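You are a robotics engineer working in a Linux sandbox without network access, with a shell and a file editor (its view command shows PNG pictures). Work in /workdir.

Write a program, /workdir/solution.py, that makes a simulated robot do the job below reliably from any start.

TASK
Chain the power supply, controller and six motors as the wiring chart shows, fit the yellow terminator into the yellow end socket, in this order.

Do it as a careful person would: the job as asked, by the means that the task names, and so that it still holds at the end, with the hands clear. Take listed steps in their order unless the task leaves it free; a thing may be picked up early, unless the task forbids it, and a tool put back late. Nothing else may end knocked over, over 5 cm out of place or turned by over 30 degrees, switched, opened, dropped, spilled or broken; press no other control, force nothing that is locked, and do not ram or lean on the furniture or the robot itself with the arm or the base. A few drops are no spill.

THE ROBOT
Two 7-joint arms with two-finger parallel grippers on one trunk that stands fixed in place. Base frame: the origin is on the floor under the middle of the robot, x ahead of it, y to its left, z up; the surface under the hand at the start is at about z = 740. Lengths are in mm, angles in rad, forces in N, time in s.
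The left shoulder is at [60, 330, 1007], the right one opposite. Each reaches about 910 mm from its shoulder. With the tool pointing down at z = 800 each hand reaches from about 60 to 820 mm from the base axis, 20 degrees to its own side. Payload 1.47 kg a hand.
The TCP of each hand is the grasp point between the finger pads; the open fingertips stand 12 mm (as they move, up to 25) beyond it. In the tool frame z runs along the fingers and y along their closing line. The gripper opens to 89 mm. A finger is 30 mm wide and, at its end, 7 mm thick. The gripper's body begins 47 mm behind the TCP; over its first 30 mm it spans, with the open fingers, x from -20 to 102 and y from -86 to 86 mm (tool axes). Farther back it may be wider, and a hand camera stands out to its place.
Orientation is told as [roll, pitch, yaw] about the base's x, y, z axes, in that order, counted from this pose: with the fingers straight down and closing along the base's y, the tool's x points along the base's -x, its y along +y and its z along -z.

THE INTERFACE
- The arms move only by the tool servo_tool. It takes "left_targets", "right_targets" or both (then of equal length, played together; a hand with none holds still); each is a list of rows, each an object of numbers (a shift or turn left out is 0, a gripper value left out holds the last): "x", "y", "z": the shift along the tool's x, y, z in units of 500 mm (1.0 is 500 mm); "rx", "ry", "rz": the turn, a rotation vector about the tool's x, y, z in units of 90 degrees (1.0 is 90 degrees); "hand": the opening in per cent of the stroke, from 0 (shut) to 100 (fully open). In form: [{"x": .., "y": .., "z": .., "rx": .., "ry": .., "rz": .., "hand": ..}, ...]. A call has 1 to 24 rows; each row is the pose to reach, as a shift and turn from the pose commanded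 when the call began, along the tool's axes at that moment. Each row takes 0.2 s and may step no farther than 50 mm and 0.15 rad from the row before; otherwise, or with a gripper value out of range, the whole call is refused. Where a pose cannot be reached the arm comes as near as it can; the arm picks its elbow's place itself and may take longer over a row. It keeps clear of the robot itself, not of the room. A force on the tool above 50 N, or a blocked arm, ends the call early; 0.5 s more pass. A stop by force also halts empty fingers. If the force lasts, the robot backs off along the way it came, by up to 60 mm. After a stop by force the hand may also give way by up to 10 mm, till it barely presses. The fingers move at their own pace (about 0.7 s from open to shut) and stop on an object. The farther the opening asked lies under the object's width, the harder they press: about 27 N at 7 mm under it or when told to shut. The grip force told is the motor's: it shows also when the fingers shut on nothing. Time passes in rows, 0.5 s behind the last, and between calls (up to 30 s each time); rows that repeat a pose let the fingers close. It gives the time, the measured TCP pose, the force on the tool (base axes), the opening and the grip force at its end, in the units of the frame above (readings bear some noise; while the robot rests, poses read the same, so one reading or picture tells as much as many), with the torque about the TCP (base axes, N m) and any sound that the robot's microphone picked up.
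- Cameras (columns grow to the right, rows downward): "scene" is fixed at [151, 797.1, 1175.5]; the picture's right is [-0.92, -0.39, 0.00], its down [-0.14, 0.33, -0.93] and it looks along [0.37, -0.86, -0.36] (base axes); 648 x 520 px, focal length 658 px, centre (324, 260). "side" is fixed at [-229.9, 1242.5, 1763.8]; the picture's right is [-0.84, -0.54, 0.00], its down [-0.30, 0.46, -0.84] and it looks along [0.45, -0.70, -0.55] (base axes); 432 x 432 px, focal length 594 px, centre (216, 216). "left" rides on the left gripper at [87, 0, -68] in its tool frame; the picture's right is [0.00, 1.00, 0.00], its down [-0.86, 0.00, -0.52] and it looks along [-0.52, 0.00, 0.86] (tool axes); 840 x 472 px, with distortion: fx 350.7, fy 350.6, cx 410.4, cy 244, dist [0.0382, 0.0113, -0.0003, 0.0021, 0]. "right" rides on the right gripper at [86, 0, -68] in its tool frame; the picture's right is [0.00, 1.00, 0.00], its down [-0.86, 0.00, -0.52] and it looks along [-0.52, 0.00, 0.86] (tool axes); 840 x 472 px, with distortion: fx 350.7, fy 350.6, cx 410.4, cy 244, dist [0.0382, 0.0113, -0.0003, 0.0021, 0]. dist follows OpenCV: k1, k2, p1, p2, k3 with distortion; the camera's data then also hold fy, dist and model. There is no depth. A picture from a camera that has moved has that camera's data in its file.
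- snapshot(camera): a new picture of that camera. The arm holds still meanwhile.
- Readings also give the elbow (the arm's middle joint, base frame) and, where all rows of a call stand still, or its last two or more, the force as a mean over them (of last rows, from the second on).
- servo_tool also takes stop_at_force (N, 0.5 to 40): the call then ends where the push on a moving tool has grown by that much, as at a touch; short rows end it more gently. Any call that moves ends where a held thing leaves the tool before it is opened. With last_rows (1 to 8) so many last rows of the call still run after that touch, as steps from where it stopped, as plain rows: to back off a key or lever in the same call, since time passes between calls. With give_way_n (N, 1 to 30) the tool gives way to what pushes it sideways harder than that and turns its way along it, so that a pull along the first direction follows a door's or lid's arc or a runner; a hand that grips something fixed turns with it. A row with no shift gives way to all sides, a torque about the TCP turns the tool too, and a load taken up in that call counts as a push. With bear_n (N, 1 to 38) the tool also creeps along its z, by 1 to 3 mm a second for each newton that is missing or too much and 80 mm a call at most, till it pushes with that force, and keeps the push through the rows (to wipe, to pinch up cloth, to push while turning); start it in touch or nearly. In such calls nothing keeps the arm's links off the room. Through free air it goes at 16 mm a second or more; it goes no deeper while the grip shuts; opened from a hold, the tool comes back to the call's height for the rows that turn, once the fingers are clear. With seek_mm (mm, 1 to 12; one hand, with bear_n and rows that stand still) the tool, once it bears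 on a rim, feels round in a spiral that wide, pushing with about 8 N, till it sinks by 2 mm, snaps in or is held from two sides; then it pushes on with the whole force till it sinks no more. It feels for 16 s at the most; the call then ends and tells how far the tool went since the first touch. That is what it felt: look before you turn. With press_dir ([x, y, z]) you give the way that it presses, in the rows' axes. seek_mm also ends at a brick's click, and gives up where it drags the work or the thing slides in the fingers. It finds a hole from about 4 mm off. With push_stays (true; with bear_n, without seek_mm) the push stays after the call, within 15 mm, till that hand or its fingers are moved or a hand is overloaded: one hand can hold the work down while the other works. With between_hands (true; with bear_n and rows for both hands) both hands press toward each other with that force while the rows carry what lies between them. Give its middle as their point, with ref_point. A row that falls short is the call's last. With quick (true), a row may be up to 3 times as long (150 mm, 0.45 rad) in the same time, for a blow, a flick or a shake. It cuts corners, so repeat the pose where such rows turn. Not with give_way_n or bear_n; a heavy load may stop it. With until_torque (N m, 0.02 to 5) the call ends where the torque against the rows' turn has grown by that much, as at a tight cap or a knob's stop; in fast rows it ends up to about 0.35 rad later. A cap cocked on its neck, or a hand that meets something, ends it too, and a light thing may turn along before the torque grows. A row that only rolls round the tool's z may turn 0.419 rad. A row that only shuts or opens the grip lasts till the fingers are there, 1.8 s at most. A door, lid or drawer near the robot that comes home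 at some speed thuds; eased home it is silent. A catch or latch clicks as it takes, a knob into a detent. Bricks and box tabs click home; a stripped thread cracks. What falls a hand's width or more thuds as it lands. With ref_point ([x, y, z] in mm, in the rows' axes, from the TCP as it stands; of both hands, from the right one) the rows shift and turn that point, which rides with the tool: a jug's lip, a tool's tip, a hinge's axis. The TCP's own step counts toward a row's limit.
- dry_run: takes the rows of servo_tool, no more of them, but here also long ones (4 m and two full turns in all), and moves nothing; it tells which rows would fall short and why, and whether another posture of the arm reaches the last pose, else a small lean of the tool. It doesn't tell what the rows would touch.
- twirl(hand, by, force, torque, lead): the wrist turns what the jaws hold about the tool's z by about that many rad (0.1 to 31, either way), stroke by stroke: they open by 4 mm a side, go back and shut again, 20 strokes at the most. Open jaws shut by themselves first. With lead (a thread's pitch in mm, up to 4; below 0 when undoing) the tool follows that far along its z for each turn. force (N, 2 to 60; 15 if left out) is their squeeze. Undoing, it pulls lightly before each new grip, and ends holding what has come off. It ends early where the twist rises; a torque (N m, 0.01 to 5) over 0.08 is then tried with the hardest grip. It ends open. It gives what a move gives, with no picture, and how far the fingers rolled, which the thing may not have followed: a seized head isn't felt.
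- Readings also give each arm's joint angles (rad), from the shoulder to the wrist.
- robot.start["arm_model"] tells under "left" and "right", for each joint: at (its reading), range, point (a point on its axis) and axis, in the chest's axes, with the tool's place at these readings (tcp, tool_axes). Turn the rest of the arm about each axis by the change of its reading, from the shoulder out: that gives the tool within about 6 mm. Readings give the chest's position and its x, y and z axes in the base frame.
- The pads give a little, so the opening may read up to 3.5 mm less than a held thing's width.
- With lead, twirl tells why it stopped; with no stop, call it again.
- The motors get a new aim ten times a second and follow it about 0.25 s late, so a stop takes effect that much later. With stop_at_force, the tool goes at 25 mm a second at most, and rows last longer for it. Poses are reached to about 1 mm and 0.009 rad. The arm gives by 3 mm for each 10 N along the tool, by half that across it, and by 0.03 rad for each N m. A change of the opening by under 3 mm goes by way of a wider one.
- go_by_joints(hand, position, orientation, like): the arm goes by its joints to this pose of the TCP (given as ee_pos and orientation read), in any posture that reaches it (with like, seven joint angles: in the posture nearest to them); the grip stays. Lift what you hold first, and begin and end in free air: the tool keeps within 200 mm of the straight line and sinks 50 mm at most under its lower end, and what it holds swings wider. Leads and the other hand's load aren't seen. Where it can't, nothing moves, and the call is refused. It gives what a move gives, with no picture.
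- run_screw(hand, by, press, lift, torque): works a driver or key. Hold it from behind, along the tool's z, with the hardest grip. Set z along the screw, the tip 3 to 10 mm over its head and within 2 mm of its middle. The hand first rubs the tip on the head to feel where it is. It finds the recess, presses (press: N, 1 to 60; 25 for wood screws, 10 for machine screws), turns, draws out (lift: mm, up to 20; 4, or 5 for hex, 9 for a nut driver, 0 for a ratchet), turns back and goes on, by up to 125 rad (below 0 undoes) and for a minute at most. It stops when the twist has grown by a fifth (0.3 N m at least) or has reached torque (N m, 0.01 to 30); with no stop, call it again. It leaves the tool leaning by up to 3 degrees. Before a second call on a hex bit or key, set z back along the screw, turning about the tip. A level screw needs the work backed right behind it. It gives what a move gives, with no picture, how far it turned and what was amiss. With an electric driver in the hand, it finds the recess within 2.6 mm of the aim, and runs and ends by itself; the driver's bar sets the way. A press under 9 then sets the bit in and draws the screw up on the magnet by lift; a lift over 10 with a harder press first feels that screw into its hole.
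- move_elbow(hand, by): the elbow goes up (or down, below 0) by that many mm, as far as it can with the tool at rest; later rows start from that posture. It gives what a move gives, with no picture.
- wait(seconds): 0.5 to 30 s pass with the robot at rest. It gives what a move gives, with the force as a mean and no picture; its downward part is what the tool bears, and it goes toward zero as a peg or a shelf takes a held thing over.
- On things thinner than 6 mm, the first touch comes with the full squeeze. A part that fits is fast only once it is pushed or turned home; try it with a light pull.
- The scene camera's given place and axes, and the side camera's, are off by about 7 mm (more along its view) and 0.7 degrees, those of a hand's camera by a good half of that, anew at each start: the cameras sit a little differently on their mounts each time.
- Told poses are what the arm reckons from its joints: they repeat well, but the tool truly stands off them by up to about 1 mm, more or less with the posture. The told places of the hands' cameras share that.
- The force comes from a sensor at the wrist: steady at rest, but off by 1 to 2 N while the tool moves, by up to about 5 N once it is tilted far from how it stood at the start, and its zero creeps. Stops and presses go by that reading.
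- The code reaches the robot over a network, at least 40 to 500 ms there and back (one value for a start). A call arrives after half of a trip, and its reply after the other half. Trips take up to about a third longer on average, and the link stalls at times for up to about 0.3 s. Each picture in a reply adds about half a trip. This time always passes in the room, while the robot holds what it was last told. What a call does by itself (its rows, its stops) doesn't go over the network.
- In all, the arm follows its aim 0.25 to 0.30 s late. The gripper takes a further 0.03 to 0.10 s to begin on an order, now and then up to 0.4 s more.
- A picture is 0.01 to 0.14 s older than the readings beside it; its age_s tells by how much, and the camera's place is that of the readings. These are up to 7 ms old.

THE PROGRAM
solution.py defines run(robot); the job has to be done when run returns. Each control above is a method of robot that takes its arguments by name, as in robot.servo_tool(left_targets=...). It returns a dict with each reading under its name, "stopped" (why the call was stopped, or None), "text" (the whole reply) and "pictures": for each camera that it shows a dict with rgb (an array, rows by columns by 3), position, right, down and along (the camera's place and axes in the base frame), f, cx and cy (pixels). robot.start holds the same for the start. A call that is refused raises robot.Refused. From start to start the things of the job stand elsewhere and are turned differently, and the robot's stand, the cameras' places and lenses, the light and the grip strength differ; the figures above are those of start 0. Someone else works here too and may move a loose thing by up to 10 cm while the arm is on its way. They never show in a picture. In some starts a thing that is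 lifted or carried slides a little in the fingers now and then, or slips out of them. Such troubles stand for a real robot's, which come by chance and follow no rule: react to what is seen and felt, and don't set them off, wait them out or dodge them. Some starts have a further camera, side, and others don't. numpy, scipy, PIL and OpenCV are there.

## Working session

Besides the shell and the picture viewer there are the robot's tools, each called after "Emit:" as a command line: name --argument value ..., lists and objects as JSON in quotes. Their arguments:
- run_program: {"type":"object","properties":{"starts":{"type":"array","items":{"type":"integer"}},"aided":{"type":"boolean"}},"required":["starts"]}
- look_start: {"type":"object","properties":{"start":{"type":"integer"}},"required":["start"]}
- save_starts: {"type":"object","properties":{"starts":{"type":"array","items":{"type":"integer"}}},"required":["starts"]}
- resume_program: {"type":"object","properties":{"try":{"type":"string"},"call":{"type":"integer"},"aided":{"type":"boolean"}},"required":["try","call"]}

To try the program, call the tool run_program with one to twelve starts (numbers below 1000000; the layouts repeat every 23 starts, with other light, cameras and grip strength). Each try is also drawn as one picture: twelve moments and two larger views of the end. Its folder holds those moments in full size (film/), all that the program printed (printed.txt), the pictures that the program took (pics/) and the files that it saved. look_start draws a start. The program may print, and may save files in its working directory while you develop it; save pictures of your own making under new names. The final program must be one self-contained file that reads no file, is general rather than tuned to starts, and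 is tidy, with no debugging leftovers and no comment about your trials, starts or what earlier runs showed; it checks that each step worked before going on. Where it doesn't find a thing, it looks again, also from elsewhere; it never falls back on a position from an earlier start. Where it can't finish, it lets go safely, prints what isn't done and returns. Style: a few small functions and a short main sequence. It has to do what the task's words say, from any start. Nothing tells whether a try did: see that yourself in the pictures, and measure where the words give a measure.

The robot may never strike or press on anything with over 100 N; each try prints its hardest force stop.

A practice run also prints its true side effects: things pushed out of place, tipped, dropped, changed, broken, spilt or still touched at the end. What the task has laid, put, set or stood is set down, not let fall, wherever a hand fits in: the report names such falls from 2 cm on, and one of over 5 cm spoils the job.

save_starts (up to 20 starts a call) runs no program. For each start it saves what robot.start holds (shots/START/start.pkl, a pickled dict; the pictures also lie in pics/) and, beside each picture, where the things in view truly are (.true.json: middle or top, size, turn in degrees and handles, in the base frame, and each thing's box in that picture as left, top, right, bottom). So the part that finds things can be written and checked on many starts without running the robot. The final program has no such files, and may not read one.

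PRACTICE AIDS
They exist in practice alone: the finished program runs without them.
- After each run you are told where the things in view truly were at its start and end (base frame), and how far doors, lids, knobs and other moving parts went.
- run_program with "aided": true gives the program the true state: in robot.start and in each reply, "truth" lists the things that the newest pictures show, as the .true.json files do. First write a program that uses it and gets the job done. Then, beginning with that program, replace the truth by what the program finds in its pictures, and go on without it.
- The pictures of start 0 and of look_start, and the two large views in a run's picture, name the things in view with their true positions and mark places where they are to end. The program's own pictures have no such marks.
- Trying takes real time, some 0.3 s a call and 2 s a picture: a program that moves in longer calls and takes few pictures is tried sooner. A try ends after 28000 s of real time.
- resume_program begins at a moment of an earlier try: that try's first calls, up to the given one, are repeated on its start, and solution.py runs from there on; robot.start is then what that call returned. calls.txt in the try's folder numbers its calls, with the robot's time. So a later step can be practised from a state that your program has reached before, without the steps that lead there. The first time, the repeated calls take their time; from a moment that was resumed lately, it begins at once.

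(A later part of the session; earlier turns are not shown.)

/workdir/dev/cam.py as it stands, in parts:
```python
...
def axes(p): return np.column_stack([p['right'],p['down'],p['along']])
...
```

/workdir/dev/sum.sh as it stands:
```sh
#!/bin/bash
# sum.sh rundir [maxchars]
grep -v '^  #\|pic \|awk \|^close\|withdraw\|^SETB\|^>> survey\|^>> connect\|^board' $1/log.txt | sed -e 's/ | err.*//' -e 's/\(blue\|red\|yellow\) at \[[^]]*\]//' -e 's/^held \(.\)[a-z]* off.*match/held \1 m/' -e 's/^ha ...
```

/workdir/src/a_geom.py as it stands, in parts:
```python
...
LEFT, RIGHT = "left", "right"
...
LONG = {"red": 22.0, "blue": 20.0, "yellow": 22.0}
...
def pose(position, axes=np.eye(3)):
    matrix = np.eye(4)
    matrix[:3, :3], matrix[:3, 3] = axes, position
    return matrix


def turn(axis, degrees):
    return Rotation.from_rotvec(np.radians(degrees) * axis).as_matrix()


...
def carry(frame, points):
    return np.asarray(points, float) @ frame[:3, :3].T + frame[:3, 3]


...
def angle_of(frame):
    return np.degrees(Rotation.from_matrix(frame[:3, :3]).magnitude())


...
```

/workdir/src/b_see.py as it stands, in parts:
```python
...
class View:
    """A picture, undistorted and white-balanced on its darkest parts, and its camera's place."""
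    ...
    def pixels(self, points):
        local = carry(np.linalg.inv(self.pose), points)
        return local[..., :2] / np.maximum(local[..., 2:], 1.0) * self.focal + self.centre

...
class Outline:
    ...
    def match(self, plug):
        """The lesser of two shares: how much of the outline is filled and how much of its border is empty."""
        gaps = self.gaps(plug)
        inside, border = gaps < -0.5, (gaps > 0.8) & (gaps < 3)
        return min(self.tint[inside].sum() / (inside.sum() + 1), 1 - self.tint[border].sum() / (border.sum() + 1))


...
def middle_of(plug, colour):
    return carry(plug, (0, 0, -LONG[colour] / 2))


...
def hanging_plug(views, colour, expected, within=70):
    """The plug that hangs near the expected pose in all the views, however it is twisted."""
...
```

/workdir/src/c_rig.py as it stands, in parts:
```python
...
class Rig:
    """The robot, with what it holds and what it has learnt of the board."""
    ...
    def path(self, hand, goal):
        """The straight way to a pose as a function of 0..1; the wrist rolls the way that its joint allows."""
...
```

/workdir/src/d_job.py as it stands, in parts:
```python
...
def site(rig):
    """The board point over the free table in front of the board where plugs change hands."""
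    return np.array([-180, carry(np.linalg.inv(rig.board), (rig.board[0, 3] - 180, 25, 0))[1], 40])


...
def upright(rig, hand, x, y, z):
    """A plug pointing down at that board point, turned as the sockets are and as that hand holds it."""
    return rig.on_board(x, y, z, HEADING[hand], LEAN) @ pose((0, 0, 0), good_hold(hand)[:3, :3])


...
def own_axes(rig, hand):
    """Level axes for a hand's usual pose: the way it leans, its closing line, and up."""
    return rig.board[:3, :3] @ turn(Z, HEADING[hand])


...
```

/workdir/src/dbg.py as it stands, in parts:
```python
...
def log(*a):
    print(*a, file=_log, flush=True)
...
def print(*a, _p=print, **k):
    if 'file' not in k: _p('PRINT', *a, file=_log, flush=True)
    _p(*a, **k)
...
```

```bash
cd /workdir; for s in 17 15 12 19 5 4; do echo "== $s"; dev/sum.sh runs/018_start$s 3000; done
```

```text
== 17
>> pick_up #28; hang_lead right #36; take left #39;hang [2.2 7.5 6.4] m 95;SKEW [ 1. -2. 85.];hang [-4.7 3.9 -0.5] m 95;SKEW [-2. 0. -3.];held l m 97; put_down right #59; hang_lead left #65; take right #67;hang [23.8 8.8 1.9] m 93;SKEW [10. -0. 73.];hang [ 3.6 4.7 -2.6] m 77;SKEW [11. -2. 33.]; bend_straight right #79;hang [ 0.7 9.2 -7. ] m 84;SKEW [11. -4. 32.]; bend_straight right #92;hang [-0.4 13.8 -9.5] m 89;SKEW [10. -3. 31.];held r m 96; bring 1 IN #109; plug_in right blue 1 IN #113;held r m 97;SEEK right [-0.3 -0.6 -1.4] snap; plug_in left blue CTRL OUT #122;held l m 97;SEEK left [-1. 0.3 -0.3] snap; let_go #131;

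== 15
>> pick_up #27; hang_lead left #36; take right #39;hang [ 1.5 -1. -1.4] m 94;SKEW [ 1. 3. -2.];held r m 97; put_down left #48;!! the plug slipped out of the right hand; hang_lead left #55; take right #57;hang [ 0.9 5.3 -1.1] m 93;SKEW [ 0. -0. 5.];held r m 97; put_down left #66; hang_lead right #72; take left #75;hang [ 0.6 -6.6 3.4] m 88;SKEW [ 7. -0. 5.];held l m 93; bring 24V OUT #86;FAULT ['bring', 1, 3, 'right'] right;!! the plug slipped out of the right hand; hang_lead left #93; take right #95;hang [25.2 16.1 16.2] m 91;SKEW [-20. -60. -78.];hang [-7.1 -5.8 3.8] m 96;SKEW [ -4. -61. -56.]; bend_straight right #108;!! a move fell short;!! a move was cut short: stopped in row 4 (right hand): the force on the tool passed its limit at 50 N (the readings are from afte;!! a move was cut short: stopped in row 3 (left hand): the force on the tool passed its limit at 50 N (the readings are from after; hang_lead left #120; take right #122;hang [19.8 17.2 14.1] m 92;SKEW [-21. -63. -73.];hang [-3.2 -4.4 3.4] m 96;SKEW [ -4. -61. -55.]; bend_straight right #135;!! a move fell short; let_go #137;REFUSED go_by_joints was refused: it found no way there; nothing moved;

== 12
>> pick_up #21; hang_lead left #29; take right #34;hang [ 0.4 -4.7 -1.7] m 94;SKEW [ 1. 2. -2.];held r m 97; put_down left #43; hang_lead right #49; take left #51;hang [-1.9 -2.9 0.1] m 97;SKEW [ 8. -1. -1.];held l m 96; bring 24V OUT #62;FAULT ['bring', 1, 3, 'left'] left;!! the plug slipped out of the left hand; hang_lead right #75; take left #78;hang [ -7.8 -18.8 -9.3] m 95;SKEW [ 6. 8. 10.];held l m 96; bring 24V OUT #89; plug_in right red 24V OUT #93;held r m 97;FAULT ['plug_in', 1, 1, 'right'] right;!! the plug slipped out of the right hand; hang_lead left #102; take right #106;hang [40.7 29.1 14.8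] m 88;SKEW [ 0. -58. -30.];hang [ 0.2 -8.8 4.1] m 94;SKEW [ 16. -55. -11.]; bend_straight right #119;!! a move fell short; hang_lead left #126; take right #128;hang [34. 28.7 11.5] m 93;SKEW [ 2. -59. -34.];hang [ 3.4 -6.4 5. ] m 95;SKEW [ 16. -53. -10.]; bend_straight right #141;!! a move fell short;!! a move was cut short: stopped in row 5 (right hand): the force on the tool passed its limit at 51 N (the readings are from afte; hang_lead left #152; take right #154;hang [33.3 29.3 10.3] m 93;SKEW [ 2. -58. -34.];hang [ 3.1 -6.7 4.8] m 95;SKEW [ 15. -52. -10.]; bend_straight right #167;!! a move fell short; let_go #169;

== 19
>> pick_up #22; hang_lead left #30; take right #35;hang [ 0.5 -2.4 4. ] m 94;SKEW [1. 1. 2.];held r m 97; put_down left #44; hang_lead right #50;FAULT ['hang_lead', 2, 2, 'right'] right;!! the plug slipped out of the right hand; pick_up #58; hang_lead left #67; take right #70;hang [40.9 22.6 13.1] m 92;SKEW [ 2. 8. -6.];hang [ 3.2 5.6 -0.4] m 94;SKEW [ 4. 10. -2.];held r m 97; put_down left #86; hang_lead right #92; take left #94;hang [ 0.8 -9.6 1.5] m 94;SKEW [18. 17. 52.];hang [-1.3 3.4 2.2] m 93;SKEW [-19. -11. -13.];held l m 97; bring 24V OUT #118; plug_in right red 24V OUT #123;held r m 96;SEEK right [-0.1 0.5 -1.9] snap; plug_in left red CTRL IN #132;held l m 92;SEEK left [-2.2 -0.4 -1.5] snap; let_go #143;

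== 5
>> pick_up #28; hang_lead right #36; take left #39;hang [0.4 3.6 1. ] m 94;SKEW [ 3. -1. -4.];held l m 97; put_down right #49; hang_lead left #55; take right #57;hang [ 2.1 -0.8 -0.4] m 81;SKEW [ 3. 5. -2.];held r m 95; bring 1 IN #66;FAULT ['bring', 1, 3, 'left'] left;!! the plug slipped out of the left hand; hang_lead right #76; take left #78;hang [-14.4 -22.3 4.2] m 94;SKEW [39. 4. 12.]; bend_straight left #84;hang [-11.3 -18.7 -3.7] m 94;SKEW [20. 1. 10.];held l m 97; bring 1 IN #103; plug_in right blue 1 IN #107;held r m 97;FAULT ['plug_in', 1, 1, 'right'] right;!! the plug slipped out of the right hand; hang_lead left #116; take right #118;hang [14.4 14.5 17.7] m 90;SKEW [-28. 46. 36.];hang [ 4.2 6.5 -0.3] m 75;SKEW [18. 21. 63.];hang [-10.3 -0.4 1.3] m 63;SKEW [-33. 41. 66.];hang [1.7 4.1 2.5] m 73;SKEW [17. 26. 59.]; bend_straight right #143;hang [ 7.7 10.9 -5.3] m 75;SKEW [11. 16. 16.];!! the right fingers shut to 20.0 mm, which is not a plug; hang_lead left #165; take right #167;hang [ 7.3 23.7 10.1] m 92;SKEW [-31. 50. 37.];hang [6.7 4. 1.1] m 76;SKEW [19. 18. 59.]; bend_straight right #178;hang [ 8.4 8.2 -3.2] m 75;SKEW [ 9. 18. 20.];!! the right fingers shut to 20.3 mm, which is not a plug; hang_lead left #200; take right #202;hang [ 6.7 28.4 8.8] m 88;SKEW [-31. 51. 44.];hang [6.2 4.9 0.6] m 76;SKEW [17. 21. 54.]; bend_straight right #213;hang [ 7. 8.6 -1.7] m 69;SKEW [15. 21. 51.]; bend_straight right #226;PRINT ABORT dev time limit;

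== 4
>> pick_up #21;!! the blue plug is no longer where it lay; pick_up #32; hang_lead left #41; take right #45;hang [ 0.6 -3.4 -3. ] m 88;SKEW [ 1. 4. -0.];held r m 94; put_down left #54; hang_lead right #60; take left #62;hang [-1.2 -0.3 1.9] m 94;SKEW [ 2. -1. 4.];held l m 94; bring 1 IN #73;FAULT ['bring', 1, 4, 'right'] right;!! the plug slipped out of the right hand; hang_lead left #84; take right #87;hang [21.7 15.5 10. ] m 93;SKEW [-31. 41. 54.];hang [-4.2 10. 4.8] m 58;!! the hanging plug was not seen; hang_lead left #104; take right #106;hang [13.7 15.6 8. ] m 93;SKEW [-34. 42. 53.];hang [0.3 9.2 6. ] m 79;SKEW [-19. 57. 26.]; bend_straight right #118;hang [-4.1 18.9 -1.3] m 81;SKEW [-10. 42. 25.]; bend_straight right #131;hang [-5.5 23.9 -4. ] m 84;SKEW [-10. 45. 26.]; bend_straight right #144;hang [-6.3 27.1 -5.3] m 86;SKEW [-8. 45. 26.]; bend_straight right #159;hang [-6.3 28.5 -6.5] m 86;SKEW [-8. 44. 26.]; bend_straight right #173;hang [-6.9 30.7 -8. ] m 87;SKEW [-6. 42. 26.];hang [-2.4 7.1 3.1] m 82;SKEW [-7. 43. 26.]; bend_straight right #195;hang [-2.3 6.1 2.5] m 82;SKEW [-6. 42. 25.]; bend_straight right #209;hang [-1.8 4.7 2. ] m 83;SKEW [-6. 39. 23.]; bend_straight right #223;PRINT ABORT dev time limit;
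```

```bash
cd /workdir; for d in runs/01[4-8]_*; do [ -f $d/log.txt ] || continue; python3 - $d <<'E'
import sys,re
d=sys.argv[1]; L=open(d+'/log.txt').read().split('\n'); step=None; out=[]; t=0; fault=False; n=0
for l in L:
    if l.startswith('>>'): step=l[3:].split(' #')[0]; n=0
    m=re.match(r'  #(\d+) t(\d+)',l)
    if m: t=int(m.group(2)); n+=1; last=l
    if l.startswith('FAULT'): fault=True
    if l.startswith('SETBACK') and 'slipped' in l:
        if not fault: out.append('%ds %s call%d %s'%(t,step,n,l.split()[-2]))
        fault=False
print(d,'T=%d'%t,out)
E
done
```

```text
runs/015_start0 T=274 ['129s bring_to_sockets 24V OUT call3 right']
runs/015_start12 T=1359 []
runs/015_start15 T=1369 []
runs/015_start17 T=498 []
runs/015_start19 T=1494 ['950s put_down left call2 right']
runs/015_start5 T=1381 []
runs/016_start0 T=279 []
runs/016_start12 T=145 []
runs/016_start15 T=181 []
runs/016_start17 T=2881 ['2702s take_terminator call2 left']
runs/016_start19 T=146 []
runs/016_start5 T=202 []
runs/017_start12 T=320 []
runs/017_start15 T=331 []
runs/017_start17 T=524 []
runs/017_start19 T=522 ['298s take_lying right red call12 left']
runs/017_start4 T=523 ['255s hang_lead right call1 right', '512s bring_to_sockets 2 OUT call3 left']
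runs/017_start5 T=521 []
runs/018_start12 T=370 []
runs/018_start15 T=314 ['122s put_down left call2 right']
runs/018_start17 T=286 []
runs/018_start19 T=331 []
runs/018_start4 T=480 []
runs/018_start5 T=481 []
```

```bash
cd /workdir; cat src/b_see.py; cat dev/kin.py; cat dev/mont.py; ls runs/018_start15 | head -60 | tr '\n' ' '
```

```text
# ---------------------------------------------------------------- seeing

class View:
    """A picture, undistorted and white-balanced on its darkest parts, and its camera's place."""

    def __init__(self, picture, mount):
        self.focal = np.array([picture["f"], picture["fy"]])
        self.centre = np.array([picture["cx"], picture["cy"]])
        lens = np.eye(3)
        lens[:2, :2], lens[:2, 2] = np.diag(self.focal), self.centre
        brightness = picture["rgb"].sum(-1)
        grey = picture["rgb"][brightness <= np.percentile(brightness, 6)].mean(0) + 6
        self.rgb = np.float32(cv2.undistort(picture["rgb"], lens, np.array(picture["dist"], float)) * grey[1] / grey)
        self.told = pose(picture["position"], np.column_stack([picture[k] for k in ("right", "down", "along")]))
        self.pose = self.told @ mount

    def pixels(self, points):
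        local = carry(np.linalg.inv(self.pose), points)
        return local[..., :2] / np.maximum(local[..., 2:], 1.0) * self.focal + self.centre

    def rays(self, pixels):
        flat = (np.asarray(pixels, float) - self.centre) / self.focal
        rays = np.concatenate([flat, np.ones_like(flat[..., :1])], -1) @ self.pose[:3, :3].T
        return rays / np.linalg.norm(rays, axis=-1, keepdims=True)

    def on_level(self, pixels, height):
        rays = self.rays(pixels)
        return self.pose[:3, 3] + rays * (height - self.pose[2, 3]) / rays[..., 2:]

    def sample(self, image, points):
        """The image's values at a grid of points."""
        return cv2.remap(image, self.pixels(points).astype(np.float32), None, cv2.INTER_LINEAR)

    def tint(self, colour):
        """How surely each pixel has that colour, from 0 to 1."""
        red, green, blue = np.moveaxis(self.rgb + 6, -1, 0)
        high, low, edge = {
            "red": (red, np.maximum(green, blue), 0.18),
            "yellow": (np.minimum(red, green), blue, 0.25),
            "blue": (blue, (red + 2 * green) / 3, 0.13),
        }[colour]
        return np.clip(((high - low) / (high + low) - edge) / edge + 0.5, 0, 1)


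def grid(xs, ys):
    x, y = np.meshgrid(xs, ys, indexing="ij")
    return np.stack([x, y, 0 * x], -1)


def spot_board(view):
    """The board's rough pose from its two red marks and its yellow one, or None."""
    marks = {}
    for colour in ("red", "yellow"):
        _, _, stats, middles = cv2.connectedComponentsWithStats((view.tint(colour) > 0.5).astype(np.uint8))
        marks[colour] = view.on_level(middles[1:][stats[1:, cv2.CC_STAT_AREA] > 25], MODULE_TOP)
    best, least = None, 20.0
    for supply in marks["red"]:
        for end in marks["yellow"]:
            across = supply - end
            axes = turn(Z, np.degrees(np.arctan2(-across[0], across[1])))
            board = pose((supply + end - axes @ (*SOCKETS["6 OUT"], 0)) / 2, axes)
            misfit = sum(np.linalg.norm(marks[colour] - carry(board, (*SOCKETS[name], 0)), axis=1).min()
                         for name, colour in MARKED.items())
            if misfit < least:
                best, least = board, misfit
    return best


def spot_sockets(view, board, within):
    """Board points of the plain sockets whose bright rims show, and their pixels."""
    cell, middles = 0.25, np.array([(*at, 0) for name, at in SOCKETS.items() if name not in MARKED], float)
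    span = np.arange(-10, 10.1, cell)
    x, y, _ = np.moveaxis(np.abs(grid(span, span)), -1, 0)
    off_rim = np.maximum(x - 6.0, y - 3.5)
    rim, used = np.exp(-(off_rim / 0.8) ** 2).astype(np.float32), ((off_rim > -1.3) & (off_rim < 2.5)).astype(np.float32)
    span = np.arange(-10 - within, 10.1 + within, cell)
    grey = view.rgb.mean(-1)
    scores = [np.nan_to_num(cv2.matchTemplate(view.sample(grey, carry(board, middle + grid(span, span))), rim,
                                              cv2.TM_CCOEFF_NORMED, mask=used), posinf=0, neginf=0) for middle in middles]
    shifts = grid(*2 * [np.arange(-within, within + 0.1, cell)])
    common = shifts.reshape(-1, 3)[np.sum(np.maximum(scores, 0) ** 3, 0).argmax()]
    near = np.linalg.norm(shifts - common, axis=-1) < 3.5
    found = [(middle, view.pixels(carry(board, middle + shifts[near][score[near].argmax()])))
             for middle, score in zip(middles, scores) if score[near].max() > 0.6]
    return np.reshape([f[0] for f in found], (-1, 3)), np.reshape([f[1] for f in found], (-1, 2))


def calibrate(views, board):
    """Fit the board's pose and both cameras' mounts to the sockets in views [(hand, view)]."""
    def apply(values):
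        mounts = {LEFT: nudge(values[:6]), RIGHT: nudge(values[6:12])}
        for hand, view in views:
            view.pose = view.told @ mounts[hand]
        return board @ pose((*values[12:14], 0), turn(Z, values[14])), mounts

    def errors(values):
        fitted, _ = apply(values)
        return np.concatenate([(view.pixels(carry(fitted, points)) - pixels).ravel()
                               for (_, view), (points, pixels) in zip(views, found)] + [values / spread])

    spread = np.array(2 * [5, 5, 5, 0.01, 0.01, 0.01] + [30, 30, 5])
    values = np.zeros(15)
    for within in (20, 5, 2):
        found = [spot_sockets(view, apply(values)[0], within) for _, view in views]
        values = least_squares(errors, values, x_scale=spread, loss="cauchy").x
    if sum(len(points) for points, _ in found) < 4 * len(views) or np.median(np.abs(errors(values))) > 1.5:
        raise Setback("the sockets could not be made out")
    return apply(values)


def miss(origin, rays, half):
    """How far rays pass outside a box about the origin (below 0: through it)."""
    gaps = []
    for i, j in ((0, 1), (1, 2), (2, 0)):
        a, b = rays[:, i], rays[:, j]
        gaps.append((np.abs(b * origin[i] - a * origin[j]) - np.abs(b) * half[i] - np.abs(a) * half[j])
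                    / (np.hypot(a, b) + 1e-9))
    return np.max(gaps, 0)


class Outline:
    """The pixels round a plug in a view, to compare with the outline of a plug's pose."""

    def __init__(self, view, colour, plug, margin):
        self.colour, self.eye = colour, view.pose[:3, 3]
        middle = middle_of(plug, colour)
        size = np.linalg.norm(middle - self.eye) / view.focal[0]
        step = max(1, int(margin / 6 / size))
        span = np.arange(-int((22 + margin) * 1.4 / size), (22 + margin) * 1.4 / size, step)
        pixels = np.rint(view.pixels(middle) + grid(span, span)[..., :2].reshape(-1, 2)).astype(int)
        pixels = pixels[((pixels >= 0) & (pixels < view.rgb.shape[1::-1])).all(1)]
        self.rays = view.rays(pixels)
        near = self.gaps(plug) < margin
        self.rays, self.tint = self.rays[near], view.tint(colour)[pixels[near, 1], pixels[near, 0]]
        self.size = size * step

    def gaps(self, plug):
        eye, rays, length = carry(np.linalg.inv(plug), self.eye), self.rays @ plug[:3, :3], LONG[self.colour]
        gaps = miss(eye + length / 2 * Z, rays, (THICK / 2, WIDE / 2, length / 2))
        if self.colour != "yellow":
            gaps = np.minimum(gaps, miss(eye + (length + 4) * Z, rays, (3, 3, 5)))
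        if eye[2] > 0:
            gaps = np.maximum(gaps, -miss(eye - TONGUE[2] * Z, rays, TONGUE))
        return gaps

    def errors(self, plug, blur, swell=0.0):
        return self.size * (0.5 - 0.5 * np.tanh((self.gaps(plug) - swell) / blur) - self.tint)

    def match(self, plug):
        """The lesser of two shares: how much of the outline is filled and how much of its border is empty."""
        gaps = self.gaps(plug)
        inside, border = gaps < -0.5, (gaps > 0.8) & (gaps < 3)
        return min(self.tint[inside].sum() / (inside.sum() + 1), 1 - self.tint[border].sum() / (border.sum() + 1))


Fit = namedtuple("Fit", "plug match misfit")


def fit_plug(views, colour, guess, spread):
    """The pose near `guess` (spread: mm and rad in its own axes) that fits the views; a second may be a little off."""
    def placed(values):
        plug = guess @ middle @ nudge(values[:6] * spread) @ np.linalg.inv(middle)
        return plug, shifted(plug, values[7:] / 2)

    def errors(values):
        return np.concatenate([outline.errors(plug, blur, values[6] / 5)
                               for outline, plug in zip(outlines, placed(values))] + [values])

    middle, values = pose((0, 0, -LONG[colour] / 2)), np.zeros(10)
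    for margin, blur in ((7, 1.5), (3, 0.6)):
        outlines = [Outline(view, colour, plug, margin) for view, plug in zip(views, placed(values))]
        result = least_squares(errors, values, max_nfev=15)
        values = result.x
    return Fit(placed(values)[0], min(map(Outline.match, outlines, placed(values))), result.cost)


def middle_of(plug, colour):
    return carry(plug, (0, 0, -LONG[colour] / 2))


def tongue_shows(view, plug):
    """How much brighter the place of a lying plug's tongue is than the table on either side of it."""
    patch = lambda y: carry(plug, grid(np.arange(3.0, 6.1), y + np.arange(-3.0, 3.1))[..., ::-1] + 2.5 * X)
    left, tongue, right = (view.sample(view.rgb[..., 2], patch(y)).mean() for y in (-11, 0, 11))
    return tongue / max(left, right, 1)


def lying_plugs(view, colour, about, within, level=TABLE):
    """The plugs of that colour that lie on a level near a point."""
    span = np.arange(-within, within + 1.0)
    points = grid(span, span) + (*about[:2], level + THICK / 2)
    depth = cv2.distanceTransform((view.sample(view.tint(colour), points) > 0.5).astype(np.uint8), cv2.DIST_L2, 5)
    depth = cv2.GaussianBlur(depth, (0, 0), 2)
    plugs = []
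    for middle in points[(depth > 4.5) & (depth < 14) & (depth == cv2.dilate(depth, np.ones((15, 15))))]:
        guesses = [pose(middle, turn(Z, angle) @ turn(Y, -90)) @ pose(LONG[colour] / 2 * Z) for angle in range(0, 360, 15)]
        outline = Outline(view, colour, guesses[0], 16)
        guess = min(guesses, key=lambda plug: np.sum(outline.errors(plug, 2.0) ** 2))
        plug, match, _ = fit_plug([view], colour, guess, (0.5, 5, 5, 0.3, 0.03, 0.03))
        if colour == "yellow":
            plug = max(plug, plug @ pose(-LONG[colour] * Z, turn(X, 180)), key=lambda end: tongue_shows(view, end))
        if match > 0.7:
            plugs.append(plug)
    return plugs


def hanging_plug(views, colour, expected, within=70):
    """The plug that hangs near the expected pose in all the views, however it is twisted."""
    span = np.arange(-within, within + 1.0, 2)
    shifts = np.concatenate([grid(span, span) + height * Z for height in span[span > -46]])
    points = middle_of(expected, colour) + shifts
    depths = []
    for view in views:
        depth = cv2.distanceTransform((view.tint(colour) > 0.5).astype(np.uint8), cv2.DIST_L2, 5)
        size = np.linalg.norm(points - view.pose[:3, 3], axis=-1) / view.focal[0]
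        depths.append(np.minimum(view.sample(depth, points) * size, 7))
    score = np.min(depths, 0) + np.mean(depths, 0) - np.linalg.norm(shifts, axis=-1) / 25
    guess = shifted(expected, shifts.reshape(-1, 3)[score.argmax()])
    fits = [fit_plug(views, colour, guess @ pose((0, 0, 0), turn(Z, twist)), (5, 5, 5, 0.25, 0.25, 0.15))
            for twist in range(-60, 91, 30)]
    return min(fits, key=lambda fit: fit.misfit)


import pickle,numpy as np,sys
sys.path.insert(0,'/workdir/src')
from a_geom import *
from scipy.optimize import least_squares
np.set_printoptions(precision=1,suppress=True,linewidth=170)
s=pickle.load(open('/workdir/shots/0/start.pkl','rb'))
M=s['arm_model']; CH=np.array([0,0,1006.9])
def fk(h,q):
    m=M[h]; T=np.eye(4); pts=[]
    for p,a,q0,qq in zip(m['point'],m['axis'],m['at'],q):
        p=np.array(p); pts.append(carry(T,p)+CH)
        R=Rotation.from_rotvec(np.array(a)/np.linalg.norm(a)*(qq-q0)).as_matrix()
        T=T@pose(p-R@p,R)
    E=T@pose(m['tcp'],np.array(m['tool_axes']).T); E[:3,3]+=CH
    return E,np.array(pts)
def err(h,q,G):
    E,_=fk(h,q); D=np.linalg.inv(G)@E
    return np.r_[D[:3,3],200*Rotation.from_matrix(D[:3,:3]).as_rotvec()]
def top(h,G,q0,w=0.3):
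    lo,hi=np.array(M[h]['range']).T
    r=least_squares(lambda q:np.r_[err(h,q,G),w*0.05*(fk(h,q)[1][3][2]-1320)],np.clip(q0,lo+.01,hi-.01),bounds=(lo,hi),max_nfev=60)
    return r.x,np.linalg.norm(r.fun[:6])
def sols(h,G,n=6):
    out=[]
    az=-SIDE[h]*np.radians(outward(h,G[:3,3]))
    for q5,q6,q7 in ((0,1,0),(0,1,-2),(0,1,2),(1.5,.6,0),(-1.5,.6,0),(1.5,.6,-2),(-1.5,.6,-2),(1.5,.6,2),(-1.5,.6,2),(0,-.4,-2),(0,-.4,2)):
        q,e=top(h,G,np.array([az,-.2,0,2.3,q5,q6,q7]))
        if e<2 and not any(np.abs(q[3:]-o[3:]).max()<.3 for o in out): out.append(q)
    return out
if __name__=='__main__':
    for x in (250,335,385,485):
      for y in (230,100,0,-120,-270):
        G=pose((x,y,810),facing(180,35))
        print(x,y,*[str(q) for q in sols(LEFT,G)])
import sys,pickle,cv2,numpy as np,glob,os
# mont.py out cols scale files...
out,cols,sc=sys.argv[1],int(sys.argv[2]),float(sys.argv[3])
ims=[]
for f in sys.argv[4:]:
    crop=None
    if ':' in f: f,c=f.split(':'); crop=list(map(int,c.split(',')))
    if f.endswith('.pkl'): im=pickle.load(open(f,'rb'))['pic']['rgb'][...,::-1]
    else: im=cv2.imread(f)
    if crop: im=im[crop[1]:crop[3],crop[0]:crop[2]]
    im=cv2.resize(np.ascontiguousarray(im),None,fx=sc,fy=sc,interpolation=cv2.INTER_AREA if sc<1 else cv2.INTER_CUBIC)
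    cv2.putText(im,os.path.basename(f)[:-4],(4,16),0,0.55,(255,0,255),2); ims.append(im)
H=max(i.shape[0] for i in ims); W=max(i.shape[1] for i in ims)
R=(len(ims)+cols-1)//cols
o=np.zeros((R*H,cols*W,3),np.uint8)
for k,i in enumerate(ims): o[k//cols*H:k//cols*H+i.shape[0],k%cols*W:k%cols*W+i.shape[1]]=i
cv2.imwrite('/workdir/v/'+out+'.png',o)
000l.pkl 001l.pkl 002l.pkl 003l.pkl 004r.pkl 005r.pkl 006r.pkl 007l.pkl 008l.pkl 009l.pkl 010r.pkl 011r.pkl 012l.pkl 013r.pkl 014r.pkl 015r.pkl 016l.pkl 017l.pkl 018l.pkl 019r.pkl 020l.pkl 021r.pkl 022l.pkl 023r.pkl 024l.pkl 025r.pkl calls.txt film film.png log.txt pics printed.txt solution.py states.bin 
```

```bash
cd /workdir; grep -n 'pic \|>>\|SKEW\|FAULT' runs/018_start15/log.txt | sed -n 38,66p | tr '\n' ';'; echo; grep 'pic \|>>\|SKEW\|FAULT' runs/018_start4/log.txt | sed -n 40,66p | tr '\n' ';'; ls runs/018_start15/film runs/018_start4/film; python3 dev/mont.py out 2 0.9 runs/018_start15/019r.pkl runs/018_start15/021r.pkl runs/018_start15/020l.pkl runs/018_start15/018l.pkl
```

```text
125:>> connect 24V OUT #93;126:>> hang_lead left #93;129:>> take_hanging right red #95;132:   pic 018l;135:   pic 019r;137:SKEW [-20. -60. -78.];142:   pic 020l;144:   pic 021r;146:SKEW [ -4. -61. -56.];147:>> bend_straight right red #108;152:>> withdraw #110;157:>> withdraw #112;163:>> withdraw #115;169:>> connect 24V OUT #120;170:>> hang_lead left #120;173:>> take_hanging right red #122;176:   pic 022l;178:   pic 023r;180:SKEW [-21. -63. -73.];186:   pic 024l;188:   pic 025r;190:SKEW [ -4. -61. -55.];191:>> bend_straight right red #135;196:>> let_go #137;203:>> withdraw #141;
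   pic 019l;   pic 020r;>> withdraw #99;>> connect 1 IN #104;>> hang_lead left #104;>> take_hanging right blue #106;   pic 021l;   pic 022r;SKEW [-34.  42.  53.];   pic 023l;   pic 024r;SKEW [-19.  57.  26.];>> bend_straight right blue #118;   pic 025l;   pic 026r;SKEW [-10.  42.  25.];>> bend_straight right blue #131;   pic 027l;   pic 028r;SKEW [-10.  45.  26.];>> bend_straight right blue #144;   pic 029l;   pic 030r;SKEW [-8. 45. 26.];>> bend_straight right blue #159;   pic 031l;   pic 032r;runs/018_start15/film:
00_0s.png
01_20s.png
02_42s.png
03_66s.png
04_85s.png
05_108s.png
06_138s.png
07_163s.png
08_196s.png
09_232s.png
10_275s.png
11_314s.png

runs/018_start4/film:
00_0s.png
01_35s.png
02_60s.png
03_78s.png
04_101s.png
05_131s.png
06_168s.png
07_213s.png
08_268s.png
09_314s.png
10_389s.png
11_481s.png
```

View /workdir/v/out.png

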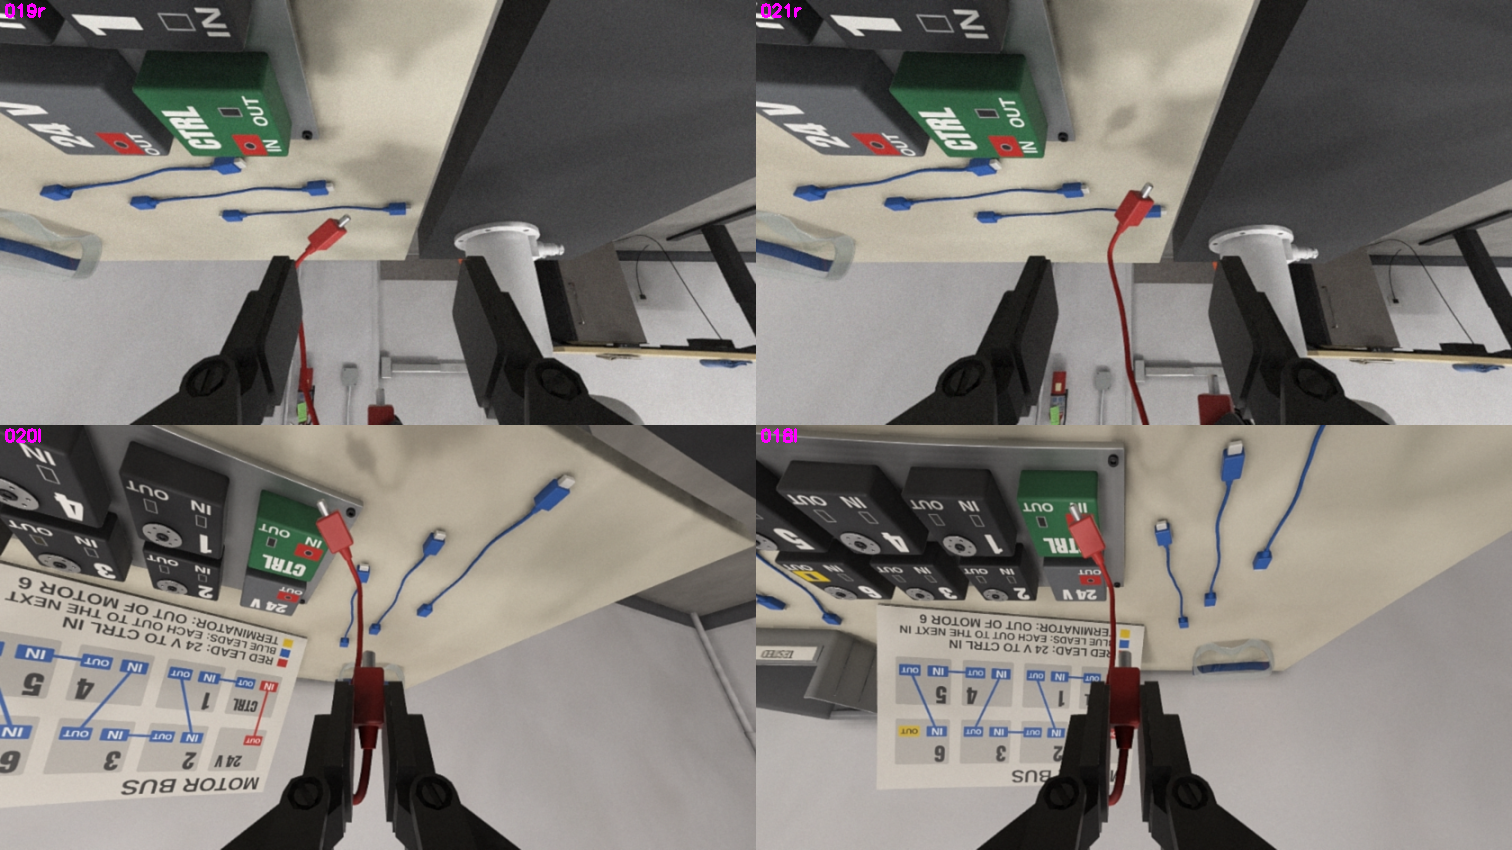

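```bash
cd /workdir; sed -n 112,124p runs/018_start15/log.txt | cut -c1-220; sed -n 147,166p runs/018_start15/log.txt | cut -c1-260; python3 dev/mont.py out 3 0.8 runs/018_start15/film/08_196s.png runs/018_start15/film/09_232s.png runs/018_start17/film/1[01]*.png runs/018_start12/film/07*.png runs/018_start12/film/08*.png; ls runs/018_start17/film runs/018_start12/film | tr '\n' ' '
```

```text
   pic 017l
held left off [-0.7  1.2  0.8] rot [ 1.8  0.2 -0.3] red at [259.8  19.6 839.2] yaw 5 tilt 7 match 93
>> bring_to_sockets 24V OUT #86
  #87 t196 servo l (243,36,928) w11.9 F1 q 1.2 -0.5 0.2 2.7 -0.7 0.9 -1.3 r (366,-34,1027) w16.1 F1 q 0.7 -0.4 -0.1 2.5 0.7 0.9 1.7  
  #88 t198 servo l (217,-15,1005) w11.9 F1 q 1.3 -0.4 -0.1 2.3 -0.1 1.2 -1.9 r (358,-19,1016) w16.1 F0 q 0.8 -0.4 -0.1 2.5 0.7 0.8 1.8  
  #89 t200 servo l (298,-29,945) w11.9 F1 q 1.2 -0.1 -0.2 2.3 -0.1 1.0 -2.0 r (438,-33,957) w16.1 F1 q 0.7 -0.1 -0.3 2.3 0.9 0.8 1.4  
FAULT ['bring_to_sockets', 1, 3, 'right'] right
  #91 t204 servo r (437,-33,956) w3.8 F1 q 0.7 -0.1 -0.3 2.3 0.9 0.8 1.4  
SETBACK the plug slipped out of the right hand
PRINT Setback in connect: the plug slipped out of the right hand
>> withdraw #91
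  #92 t205 servo r (437,-33,956) w22.0 F1 q 0.7 -0.1 -0.3 2.3 0.9 0.8 1.4  
  #93 t207 go_by r (400,-401,1080) w22.0 F1 q -0.1 -0.4 -0.1 2.1 -0.0 1.4 -0.2  
>> bend_straight right red #108
  #109 t241 servo r (254,-9,852) w56.0 F1 q 0.8 -0.3 0.4 2.9 0.7 0.1 2.5  
  #110 t242 servo r (254,4,852) w56.0 F7 q 0.8 -0.2 0.3 2.8 0.8 0.1 2.5  ['(row 3: the arm would meet the other arm; short by 6.0 mm and 0.0 rad)']
SETBACK a move fell short
PRINT Setback in connect: a move fell short
>> withdraw #110
  #111 t243 servo r (254,4,852) w56.0 F7 q 0.9 -0.2 0.3 2.8 0.8 0.1 2.5  
  #112 t245 servo r (250,-4,865) w56.0 F1 q 0.8 -0.3 0.3 2.9 0.7 0.2 2.5 stopped in row 4 (right hand): the force on the tool passed its limit  
SETBACK a move was cut short: stopped in row 4 (right hand): the force on the tool passed its limit at 50 N (the readings are from after the stop); the commanded pose is now the measured one
PRINT Setback in connect: a move was cut short: stopped in row 4 (right hand): the force on the tool passed its limit at 50 N (the readings are from after the stop); the commanded pose is now the measured one
>> withdraw #112
  #113 t246 servo r (251,-4,865) w56.0 F1 q 0.8 -0.3 0.4 2.9 0.7 0.2 2.5  
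  #114 t247 servo r (244,-29,910) w56.0 F11 q 0.7 -0.6 0.3 2.9 0.6 0.5 2.6  
  #115 t249 servo r (241,-36,923) w56.0 F4 q 0.7 -0.7 0.3 2.9 0.6 0.5 2.6 stopped in row 3 (left hand): the force on the tool passed its limit a 
SETBACK a move was cut short: stopped in row 3 (left hand): the force on the tool passed its limit at 50 N (the readings are from after the stop); the commanded pose is now the measured one
PRINT Setback in connect: a move was cut short: stopped in row 3 (left hand): the force on the tool passed its limit at 50 N (the readings are from after the stop); the commanded pose is now the measured one
>> withdraw #115
  #116 t250 servo r (242,-36,922) w56.0 F1 q 0.7 -0.7 0.3 2.9 0.6 0.5 2.6  
  #117 t251 servo r (233,-59,972) w56.0 F1 q 0.7 -0.9 0.3 2.9 0.5 0.8 2.6  
  #118 t253 servo r (233,-118,1020) w56.0 F1 q 0.6 -1.1 0.1 2.8 0.4 1.1 2.6  
runs/018_start12/film: 00_0s.png 01_25s.png 02_53s.png 03_69s.png 04_93s.png 05_111s.png 06_142s.png 07_170s.png 08_218s.png 09_258s.png 10_321s.png 11_370s.png  runs/018_start17/film: 00_0s.png 01_20s.png 02_42s.png 03_65s.png 04_84s.png 05_106s.png 06_136s.png 07_162s.png 08_191s.png 09_227s.png 10_268s.png 11_286s.png 
```

View /workdir/v/out.png

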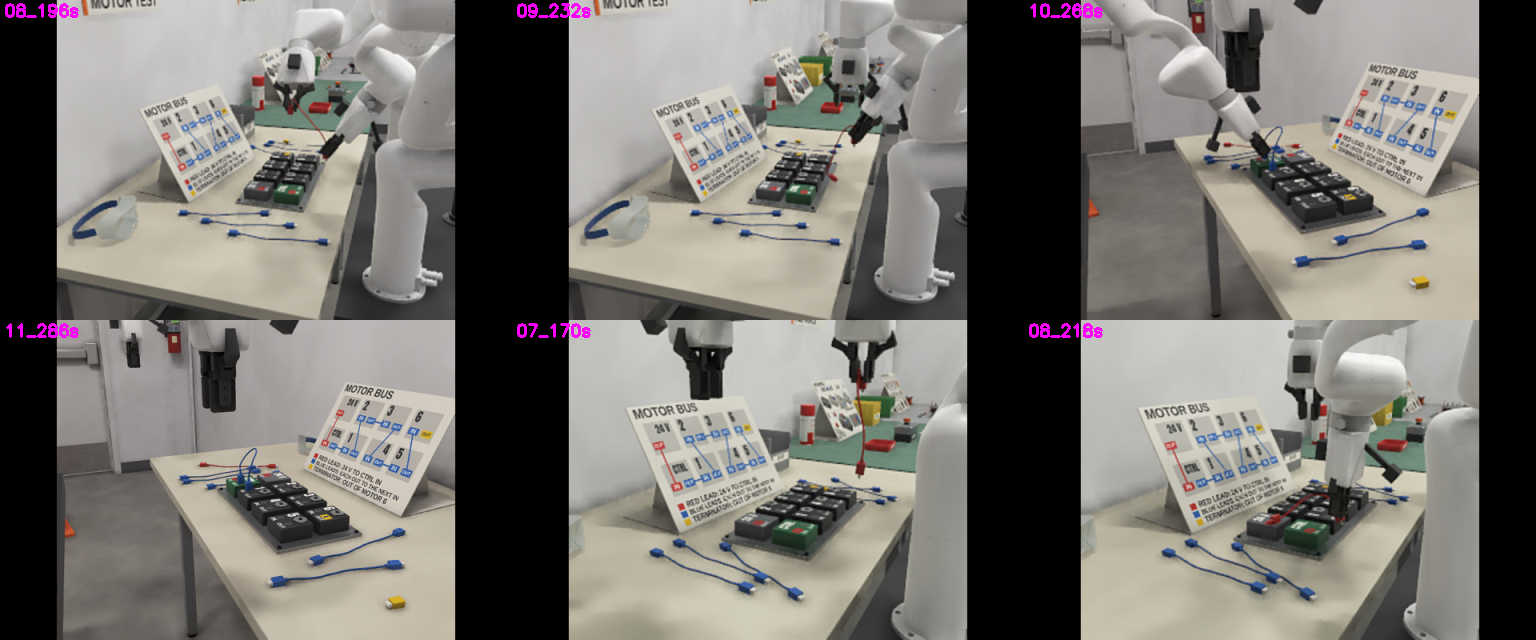

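```bash
cd /workdir; grep -n 'def ' src/d_job_v3.py | tr '\n' ' ' | cut -c1-1500; echo; sed -n '/^def straighten/,/^def [a-r]/p' src/d_job_v3.py; for s in 15 5 4; do echo "== $s"; dev/sum.sh runs/017_start$s 1500; done; nproc; free -g | head -2
```

```text
3:def aside(hand): 7:def site(rig): 12:def good_hold(hand): 18:def holds_well(rig, hand): 25:def upright(rig, hand, x, y, z): 30:def bringing(rig, hand, x, y, z): 35:def behind(rig, hand): 40:def top_grasp(rig, hand, plug, colour): 48:def awkwardness(rig, hand, view, plug, colour): 64:def holds_crosswise(rig, hand): 68:def trailing(rig, hand, out, z, lean=0.0): 75:def keeping(rig, hand, out, z): 82:def hanging_pose(rig, hand): 89:def waiting_pose(rig, link, spot): 96:def park(rig, hand): 115:def survey(rig): 136:def choose_plug(rig, colour): 156:def look_closely(rig, hand, colour, plug): 165:def close_on(rig, hand, plug, widths): 177:def take_lying(rig, hand, colour, plug): 186:def pick_up(rig, colour): 194:def hang_lead(rig, hand): 205:def check_hold(rig, hand, colour): 213:def find_hanging(rig, hand, colour): 243:def take_hanging(rig, hand, colour): 256:def set_down(rig, hand): 267:def lay_out(rig, holder, colour): 285:def take_free_end(rig, holder, colour): 297:def straighten(rig, hand): 306:def take_both_ends(rig, colour): 322:def bring_to_sockets(rig, link): 335:def plug_in(rig, hand, colour, socket): 356:def unplug(rig, link): 371:def connect(rig, link): 387:def take_terminator(rig): 411:def terminate(rig, socket): 424:def withdraw(rig): 432:def let_go(rig): 442:def attempt(rig, step, *arguments): 455:def run(robot): 

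def straighten(rig, hand):
    """Draw the lead between the hands straight out of this hand's plug."""
    highest = max(rig.over_board(each)[2] for each in SIDE)
    if highest < 130:
        rig.move({each: shifted(rig.at(each), (150 - highest) * Z) for each in SIDE}, speed=0.7)
    rig.move({hand: trailing(rig, hand, 130, 180), OTHER[hand]: keeping(rig, OTHER[hand], 45, 100)})
    rig.move({hand: trailing(rig, hand, 150, 180)}, speed=0.3)


def take_both_ends(rig, colour):
    """Pass a lead from hand to hand until each holds one of its plugs ready for a socket."""
    for _ in range(12):
        awry = [hand for hand in (RIGHT, LEFT) if not holds_well(rig, hand)]
        if not rig.holds:
            pick_up(rig, colour)
        elif len(rig.holds) == 1:
            take_free_end(rig, *rig.holds, colour)
        elif awry:
            straighten(rig, awry[0])
            set_down(rig, awry[0])
        else:
            return
    raise Setback("the plugs do not sit well in the fingers")


def bring_to_sockets(rig, link):
== 15
>> pick_up #27; take_lying left #30; hang_lead left #36; take right #39;hang [-0.7 -8.8 -0.1] m 93;held r m 97; straighten left #48; set_down left #50; hang_lead right #55; take left #57;hang [-12.1 -8.6 -4.6] m 93;held l m 94; bring 24V OUT #68;FAULT ['bring', 1, 3, 'right'] right;!! the plug slipped out of the right hand; hang_lead left #75; take right #77;hang [37.5 28.2 10.1] m 94;PRINT Laying the lead out anew: the plug hangs askew; lay_out left #83; set_down left #91; take_lying left #103; take_lying right #115;!! a move fell short; straighten right #128;!! a move was cut short: stopped in row 5 (right hand): the force on the tool passed its limit at 51 N (the readings are from afte; straighten right #129;!! a move was cut short: stopped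 in row 10 (right hand): the force on the tool passed its limit at 58 N (the readings are from aft; straighten right #131;!! a move was cut short: stopped in row 9 (left hand): the force on the tool passed its limit at 62 N (the readings are from after; straighten right #132;!! a move was cut short: stopped in row 8 (left hand): the force on the tool passed its limit at 62 N (the readings are from after; let_go #133;

== 5
>> pick_up #28; take_lying right #30; hang_lead right #36; take left #39;hang [0.4 5.5 2.2] m 94;held l m 97; straighten right #49; set_down right #51; hang_lead left #56; take right #58;hang [ 6.8 -1.7 -3.9] m 82;held r m 96; bring 1 IN #67;FAULT ['bring', 1, 3, 'left'] left;!! the plug slipped out of the left hand; hang_lead right #77; take left #79;hang [ -6.9 -20.3 5.6] m 90;PRINT Laying the lead out anew: the plug hangs askew; lay_out right #85; set_down right #92; take_lying left #102;!! the plug was not found where it was laid; hang_lead left #118; take right #120;hang [ 6.6 8.2 15.9] m 0;PRINT Laying the lead out anew: the hanging plug was not seen; lay_out left #124; set_down left #131; take_lying left #141;!! the plug was not found where it was laid; hang_lead left #156; take right #158;hang [35.7 27.8 28.3] m 73;PRINT Laying the lead out anew: the plug hangs askew; lay_out left #162; set_down left #169; take_lying left #180; take_lying right #190;!! a move fell short; hang_lead left #199; take right #201;hang [31.7 15.9 28.7] m 89;PRINT Laying the lead out anew: the plug hangs askew; lay_out left #205; set_down left #212; take_lying left #222; take_lying right #232;

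== 4
>> pick_up #21; take_lying right #23;!! the blue plug is no longer where it lay; pick_up #32; take_lying left #35; hang_lead left #41; take right #44;hang [ 1.5 -4.5 -3.1] m 95;held r m 97; straighten left #53; set_down left #55; hang_lead right #60; take left #62;hang [-3.6 -1.2 -1.3] m 92;held l m 98; bring 1 IN #73; plug_in right blue 1 IN #77;held r m 97;SEEK right [ 0.6 0.5 -1.4] snap; plug_in left blue CTRL OUT #86;held l m 96;SEEK left [ 0.9 -1.2 0.6] snap; pick_up #96; take_lying right #98;!! the blue plug is no longer where it lay; pick_up #107; take_lying right #112; hang_lead right #118;!! the plug slipped out of the right hand; pick_up #125; take_lying right #129; hang_lead right #135; take left #139;hang [ 2.6 3.8 10.6] m 72;held l m 95; straighten right #152; set_down right #154; hang_lead left #159; take right #161;hang [ 5.2 0.7 -5.5] m 96;held r m 93; bring 2 IN #172; plug_in right blue 2 IN #176;held r m 96;SEEK right [ 0.6 -1.9 -1.1] snap; plug_in left blue 1 OUT #185;held l m 90;SEEK left [-0.2 -1.1 0.7] snap; pick_up #194; take_lying right #196; hang_lead right #202; take left #205;hang [1.6 6.5 6.2] m 81;held l m 98; straighten right #216; set_down right #218; hang_lead left #223; take right #225;hang [ 7. -3.3 -5.6] m 95;held r m 97; bring 2 OUT #235;!! the plug slipped out of the left hand; hang_lead right #243;

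2
               total        used        free      shared  buff/cache   available
Mem:               3           0           3           0           0           3
```

```bash
cd /workdir; grep -h '^held' runs/01[5-8]_*/log.txt | grep -v yellow | python3 -c "
import sys,re,numpy as np
A=[]
for l in sys.stdin:
    m=re.findall(r'\[([^\]]*)\]',l); A.append([float(x) for x in (m[0]+' '+m[1]).split()]+[l.split()[1]=='left'])
A=np.array(A); np.set_printoptions(precision=1,suppress=True)
for h in (0,1):
    B=A[A[:,6]==h]; print(len(B)); print(np.percentile(B[:,:6],[0,2,50,98,100],axis=0))
"
cat > dev/hang.py <<'E'
import sys,pickle,glob,re,time
sys.path.insert(0,'/tmp')
exec(open('/workdir/src/a_geom.py').read()+open('/workdir/src/b_see.py').read()+open('/workdir/src/c_rig.py').read()+open('/workdir/src/d_job.py').read())
np.set_printoptions(precision=0,suppress=True,linewidth=170)
class R0:
    on_board=Rig.on_board
def cases(run):
    L=open(run+'/log.txt').read().split('\n'); pics=[]
    for l in L:
        if l.startswith('   pic'): pics.append(l.split()[1])
        if l.startswith('hang off'): yield pics[-1],pics[-2],'red' if ' red ' in l else 'blue',l
def load(run,n):
    d=pickle.load(open('%s/%s.pkl'%(run,n),'rb')); return View(d['pic'],d['mount']),d
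def draw(view,plug,colour,size=150):
    im=np.clip(view.rgb,0,255).astype(np.uint8)[...,::-1].copy(); c=view.pixels(middle_of(plug,colour)); k=3
    M=np.array([[k,0,size-k*c[0]],[0,k,size-k*c[1]]]); im=cv2.warpAffine(im,M,(2*size,2*size),flags=cv2.INTER_CUBIC)
    P=np.array([(x,y,z) for x in(-6,6) for y in(-8,8) for z in(0,-LONG[colour])],float); p=(view.pixels(carry(plug,P))-c)*k+size
    for i in range(8):
        for j in range(i):
            if (P[i]!=P[j]).sum()==1: cv2.line(im,tuple(map(int,p[i])),tuple(map(int,p[j])),(0,255,0),1)
    return im
if __name__=='__main__':
    ims=[]
    for run in sys.argv[1:]:
        run,*sel=run.split(':'); sel=list(map(int,sel[0].split(','))) if sel else None
        for i,(a,b,colour,l) in enumerate(cases(run)):
            if sel and i not in sel: continue
            (va,d),(vb,_)=load(run,a),load(run,b); hand=LEFT if a[-1]=='l' else RIGHT
            rig=R0(); rig.board=d['board']; s=site(rig)
            if '018' not in run: s[2]=15
            want=upright(rig,hand,*s); axes=own_axes(rig,hand); t=time.time()
            plug,match,mis=hanging_plug([va,vb],colour,want)
            plug=min(plug,plug@pose((0,0,0),turn(Z,180)),key=lambda e:angle_of(want.T@e))
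            print(run[-11:],i,a,Rotation.from_matrix(axes.T@plug[:3,:3]@want[:3,:3].T@axes).as_rotvec(degrees=True),'m%.0f mis%.0f %.1fs'%(match*100,mis,time.time()-t),'was m',l.split()[-1])
            ims.append(np.hstack([draw(va,plug,colour,110),draw(vb,plug,colour,110)]))
    while len(ims)%3: ims.append(0*ims[0])
    cv2.imwrite('/workdir/v/out.png',np.vstack([np.hstack(ims[i:i+3]) for i in range(0,len(ims),3)]))
E
python3 dev/hang.py runs/018_start5:4,5,6,7,8,9 runs/018_start4:2,3,5,6 runs/018_start17:3,4
```

```text
89
[[-1.4 -0.7 -1.2 -0.4 -3.8 -0.2]
 [-1.1 -0.5 -0.8 -0.3 -3.7 -0.2]
 [ 0.   0.3  0.2  0.1 -1.8  0.1]
 [ 1.4  0.9  2.2  0.5  6.1  0.3]
 [ 1.6  0.9  3.2  1.1  6.5  0.3]]
85
[[-1.4 -2.3 -2.6 -1.7 -0.8 -0.6]
 [-1.3 -1.9 -1.4 -1.5 -0.6 -0.6]
 [ 0.  -0.1  0.3 -0.1  0.   0. ]
 [ 1.   2.4  1.8  3.6  0.6  0.3]
 [ 1.   2.6  3.1  3.8  0.6  0.4]]
/018_start5 4 022r [-28.  46.  36.] m90 mis56 2.0s was m 90
/018_start5 5 024r [18. 21. 63.] m75 mis104 1.7s was m 75
/018_start5 6 026r [-33.  41.  66.] m63 mis99 1.7s was m 63
/018_start5 7 028r [17. 26. 59.] m73 mis97 1.4s was m 73
/018_start5 8 030r [11. 16. 16.] m75 mis98 1.4s was m 75
/018_start5 9 032r [-31.  50.  37.] m92 mis54 1.8s was m 92
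/018_start4 2 018r [-31.  41.  54.] m93 mis38 1.3s was m 93
/018_start4 3 020r [-18.  13. -75.] m58 mis144 1.7s was m 58
/018_start4 5 024r [-19.  57.  26.] m79 mis62 1.5s was m 79
/018_start4 6 026r [-10.  42.  25.] m81 mis89 1.2s was m 81
018_start17 3 017r [11. -2. 33.] m77 mis59 1.9s was m 77
018_start17 4 019r [11. -4. 32.] m84 mis49 1.3s was m 84
```

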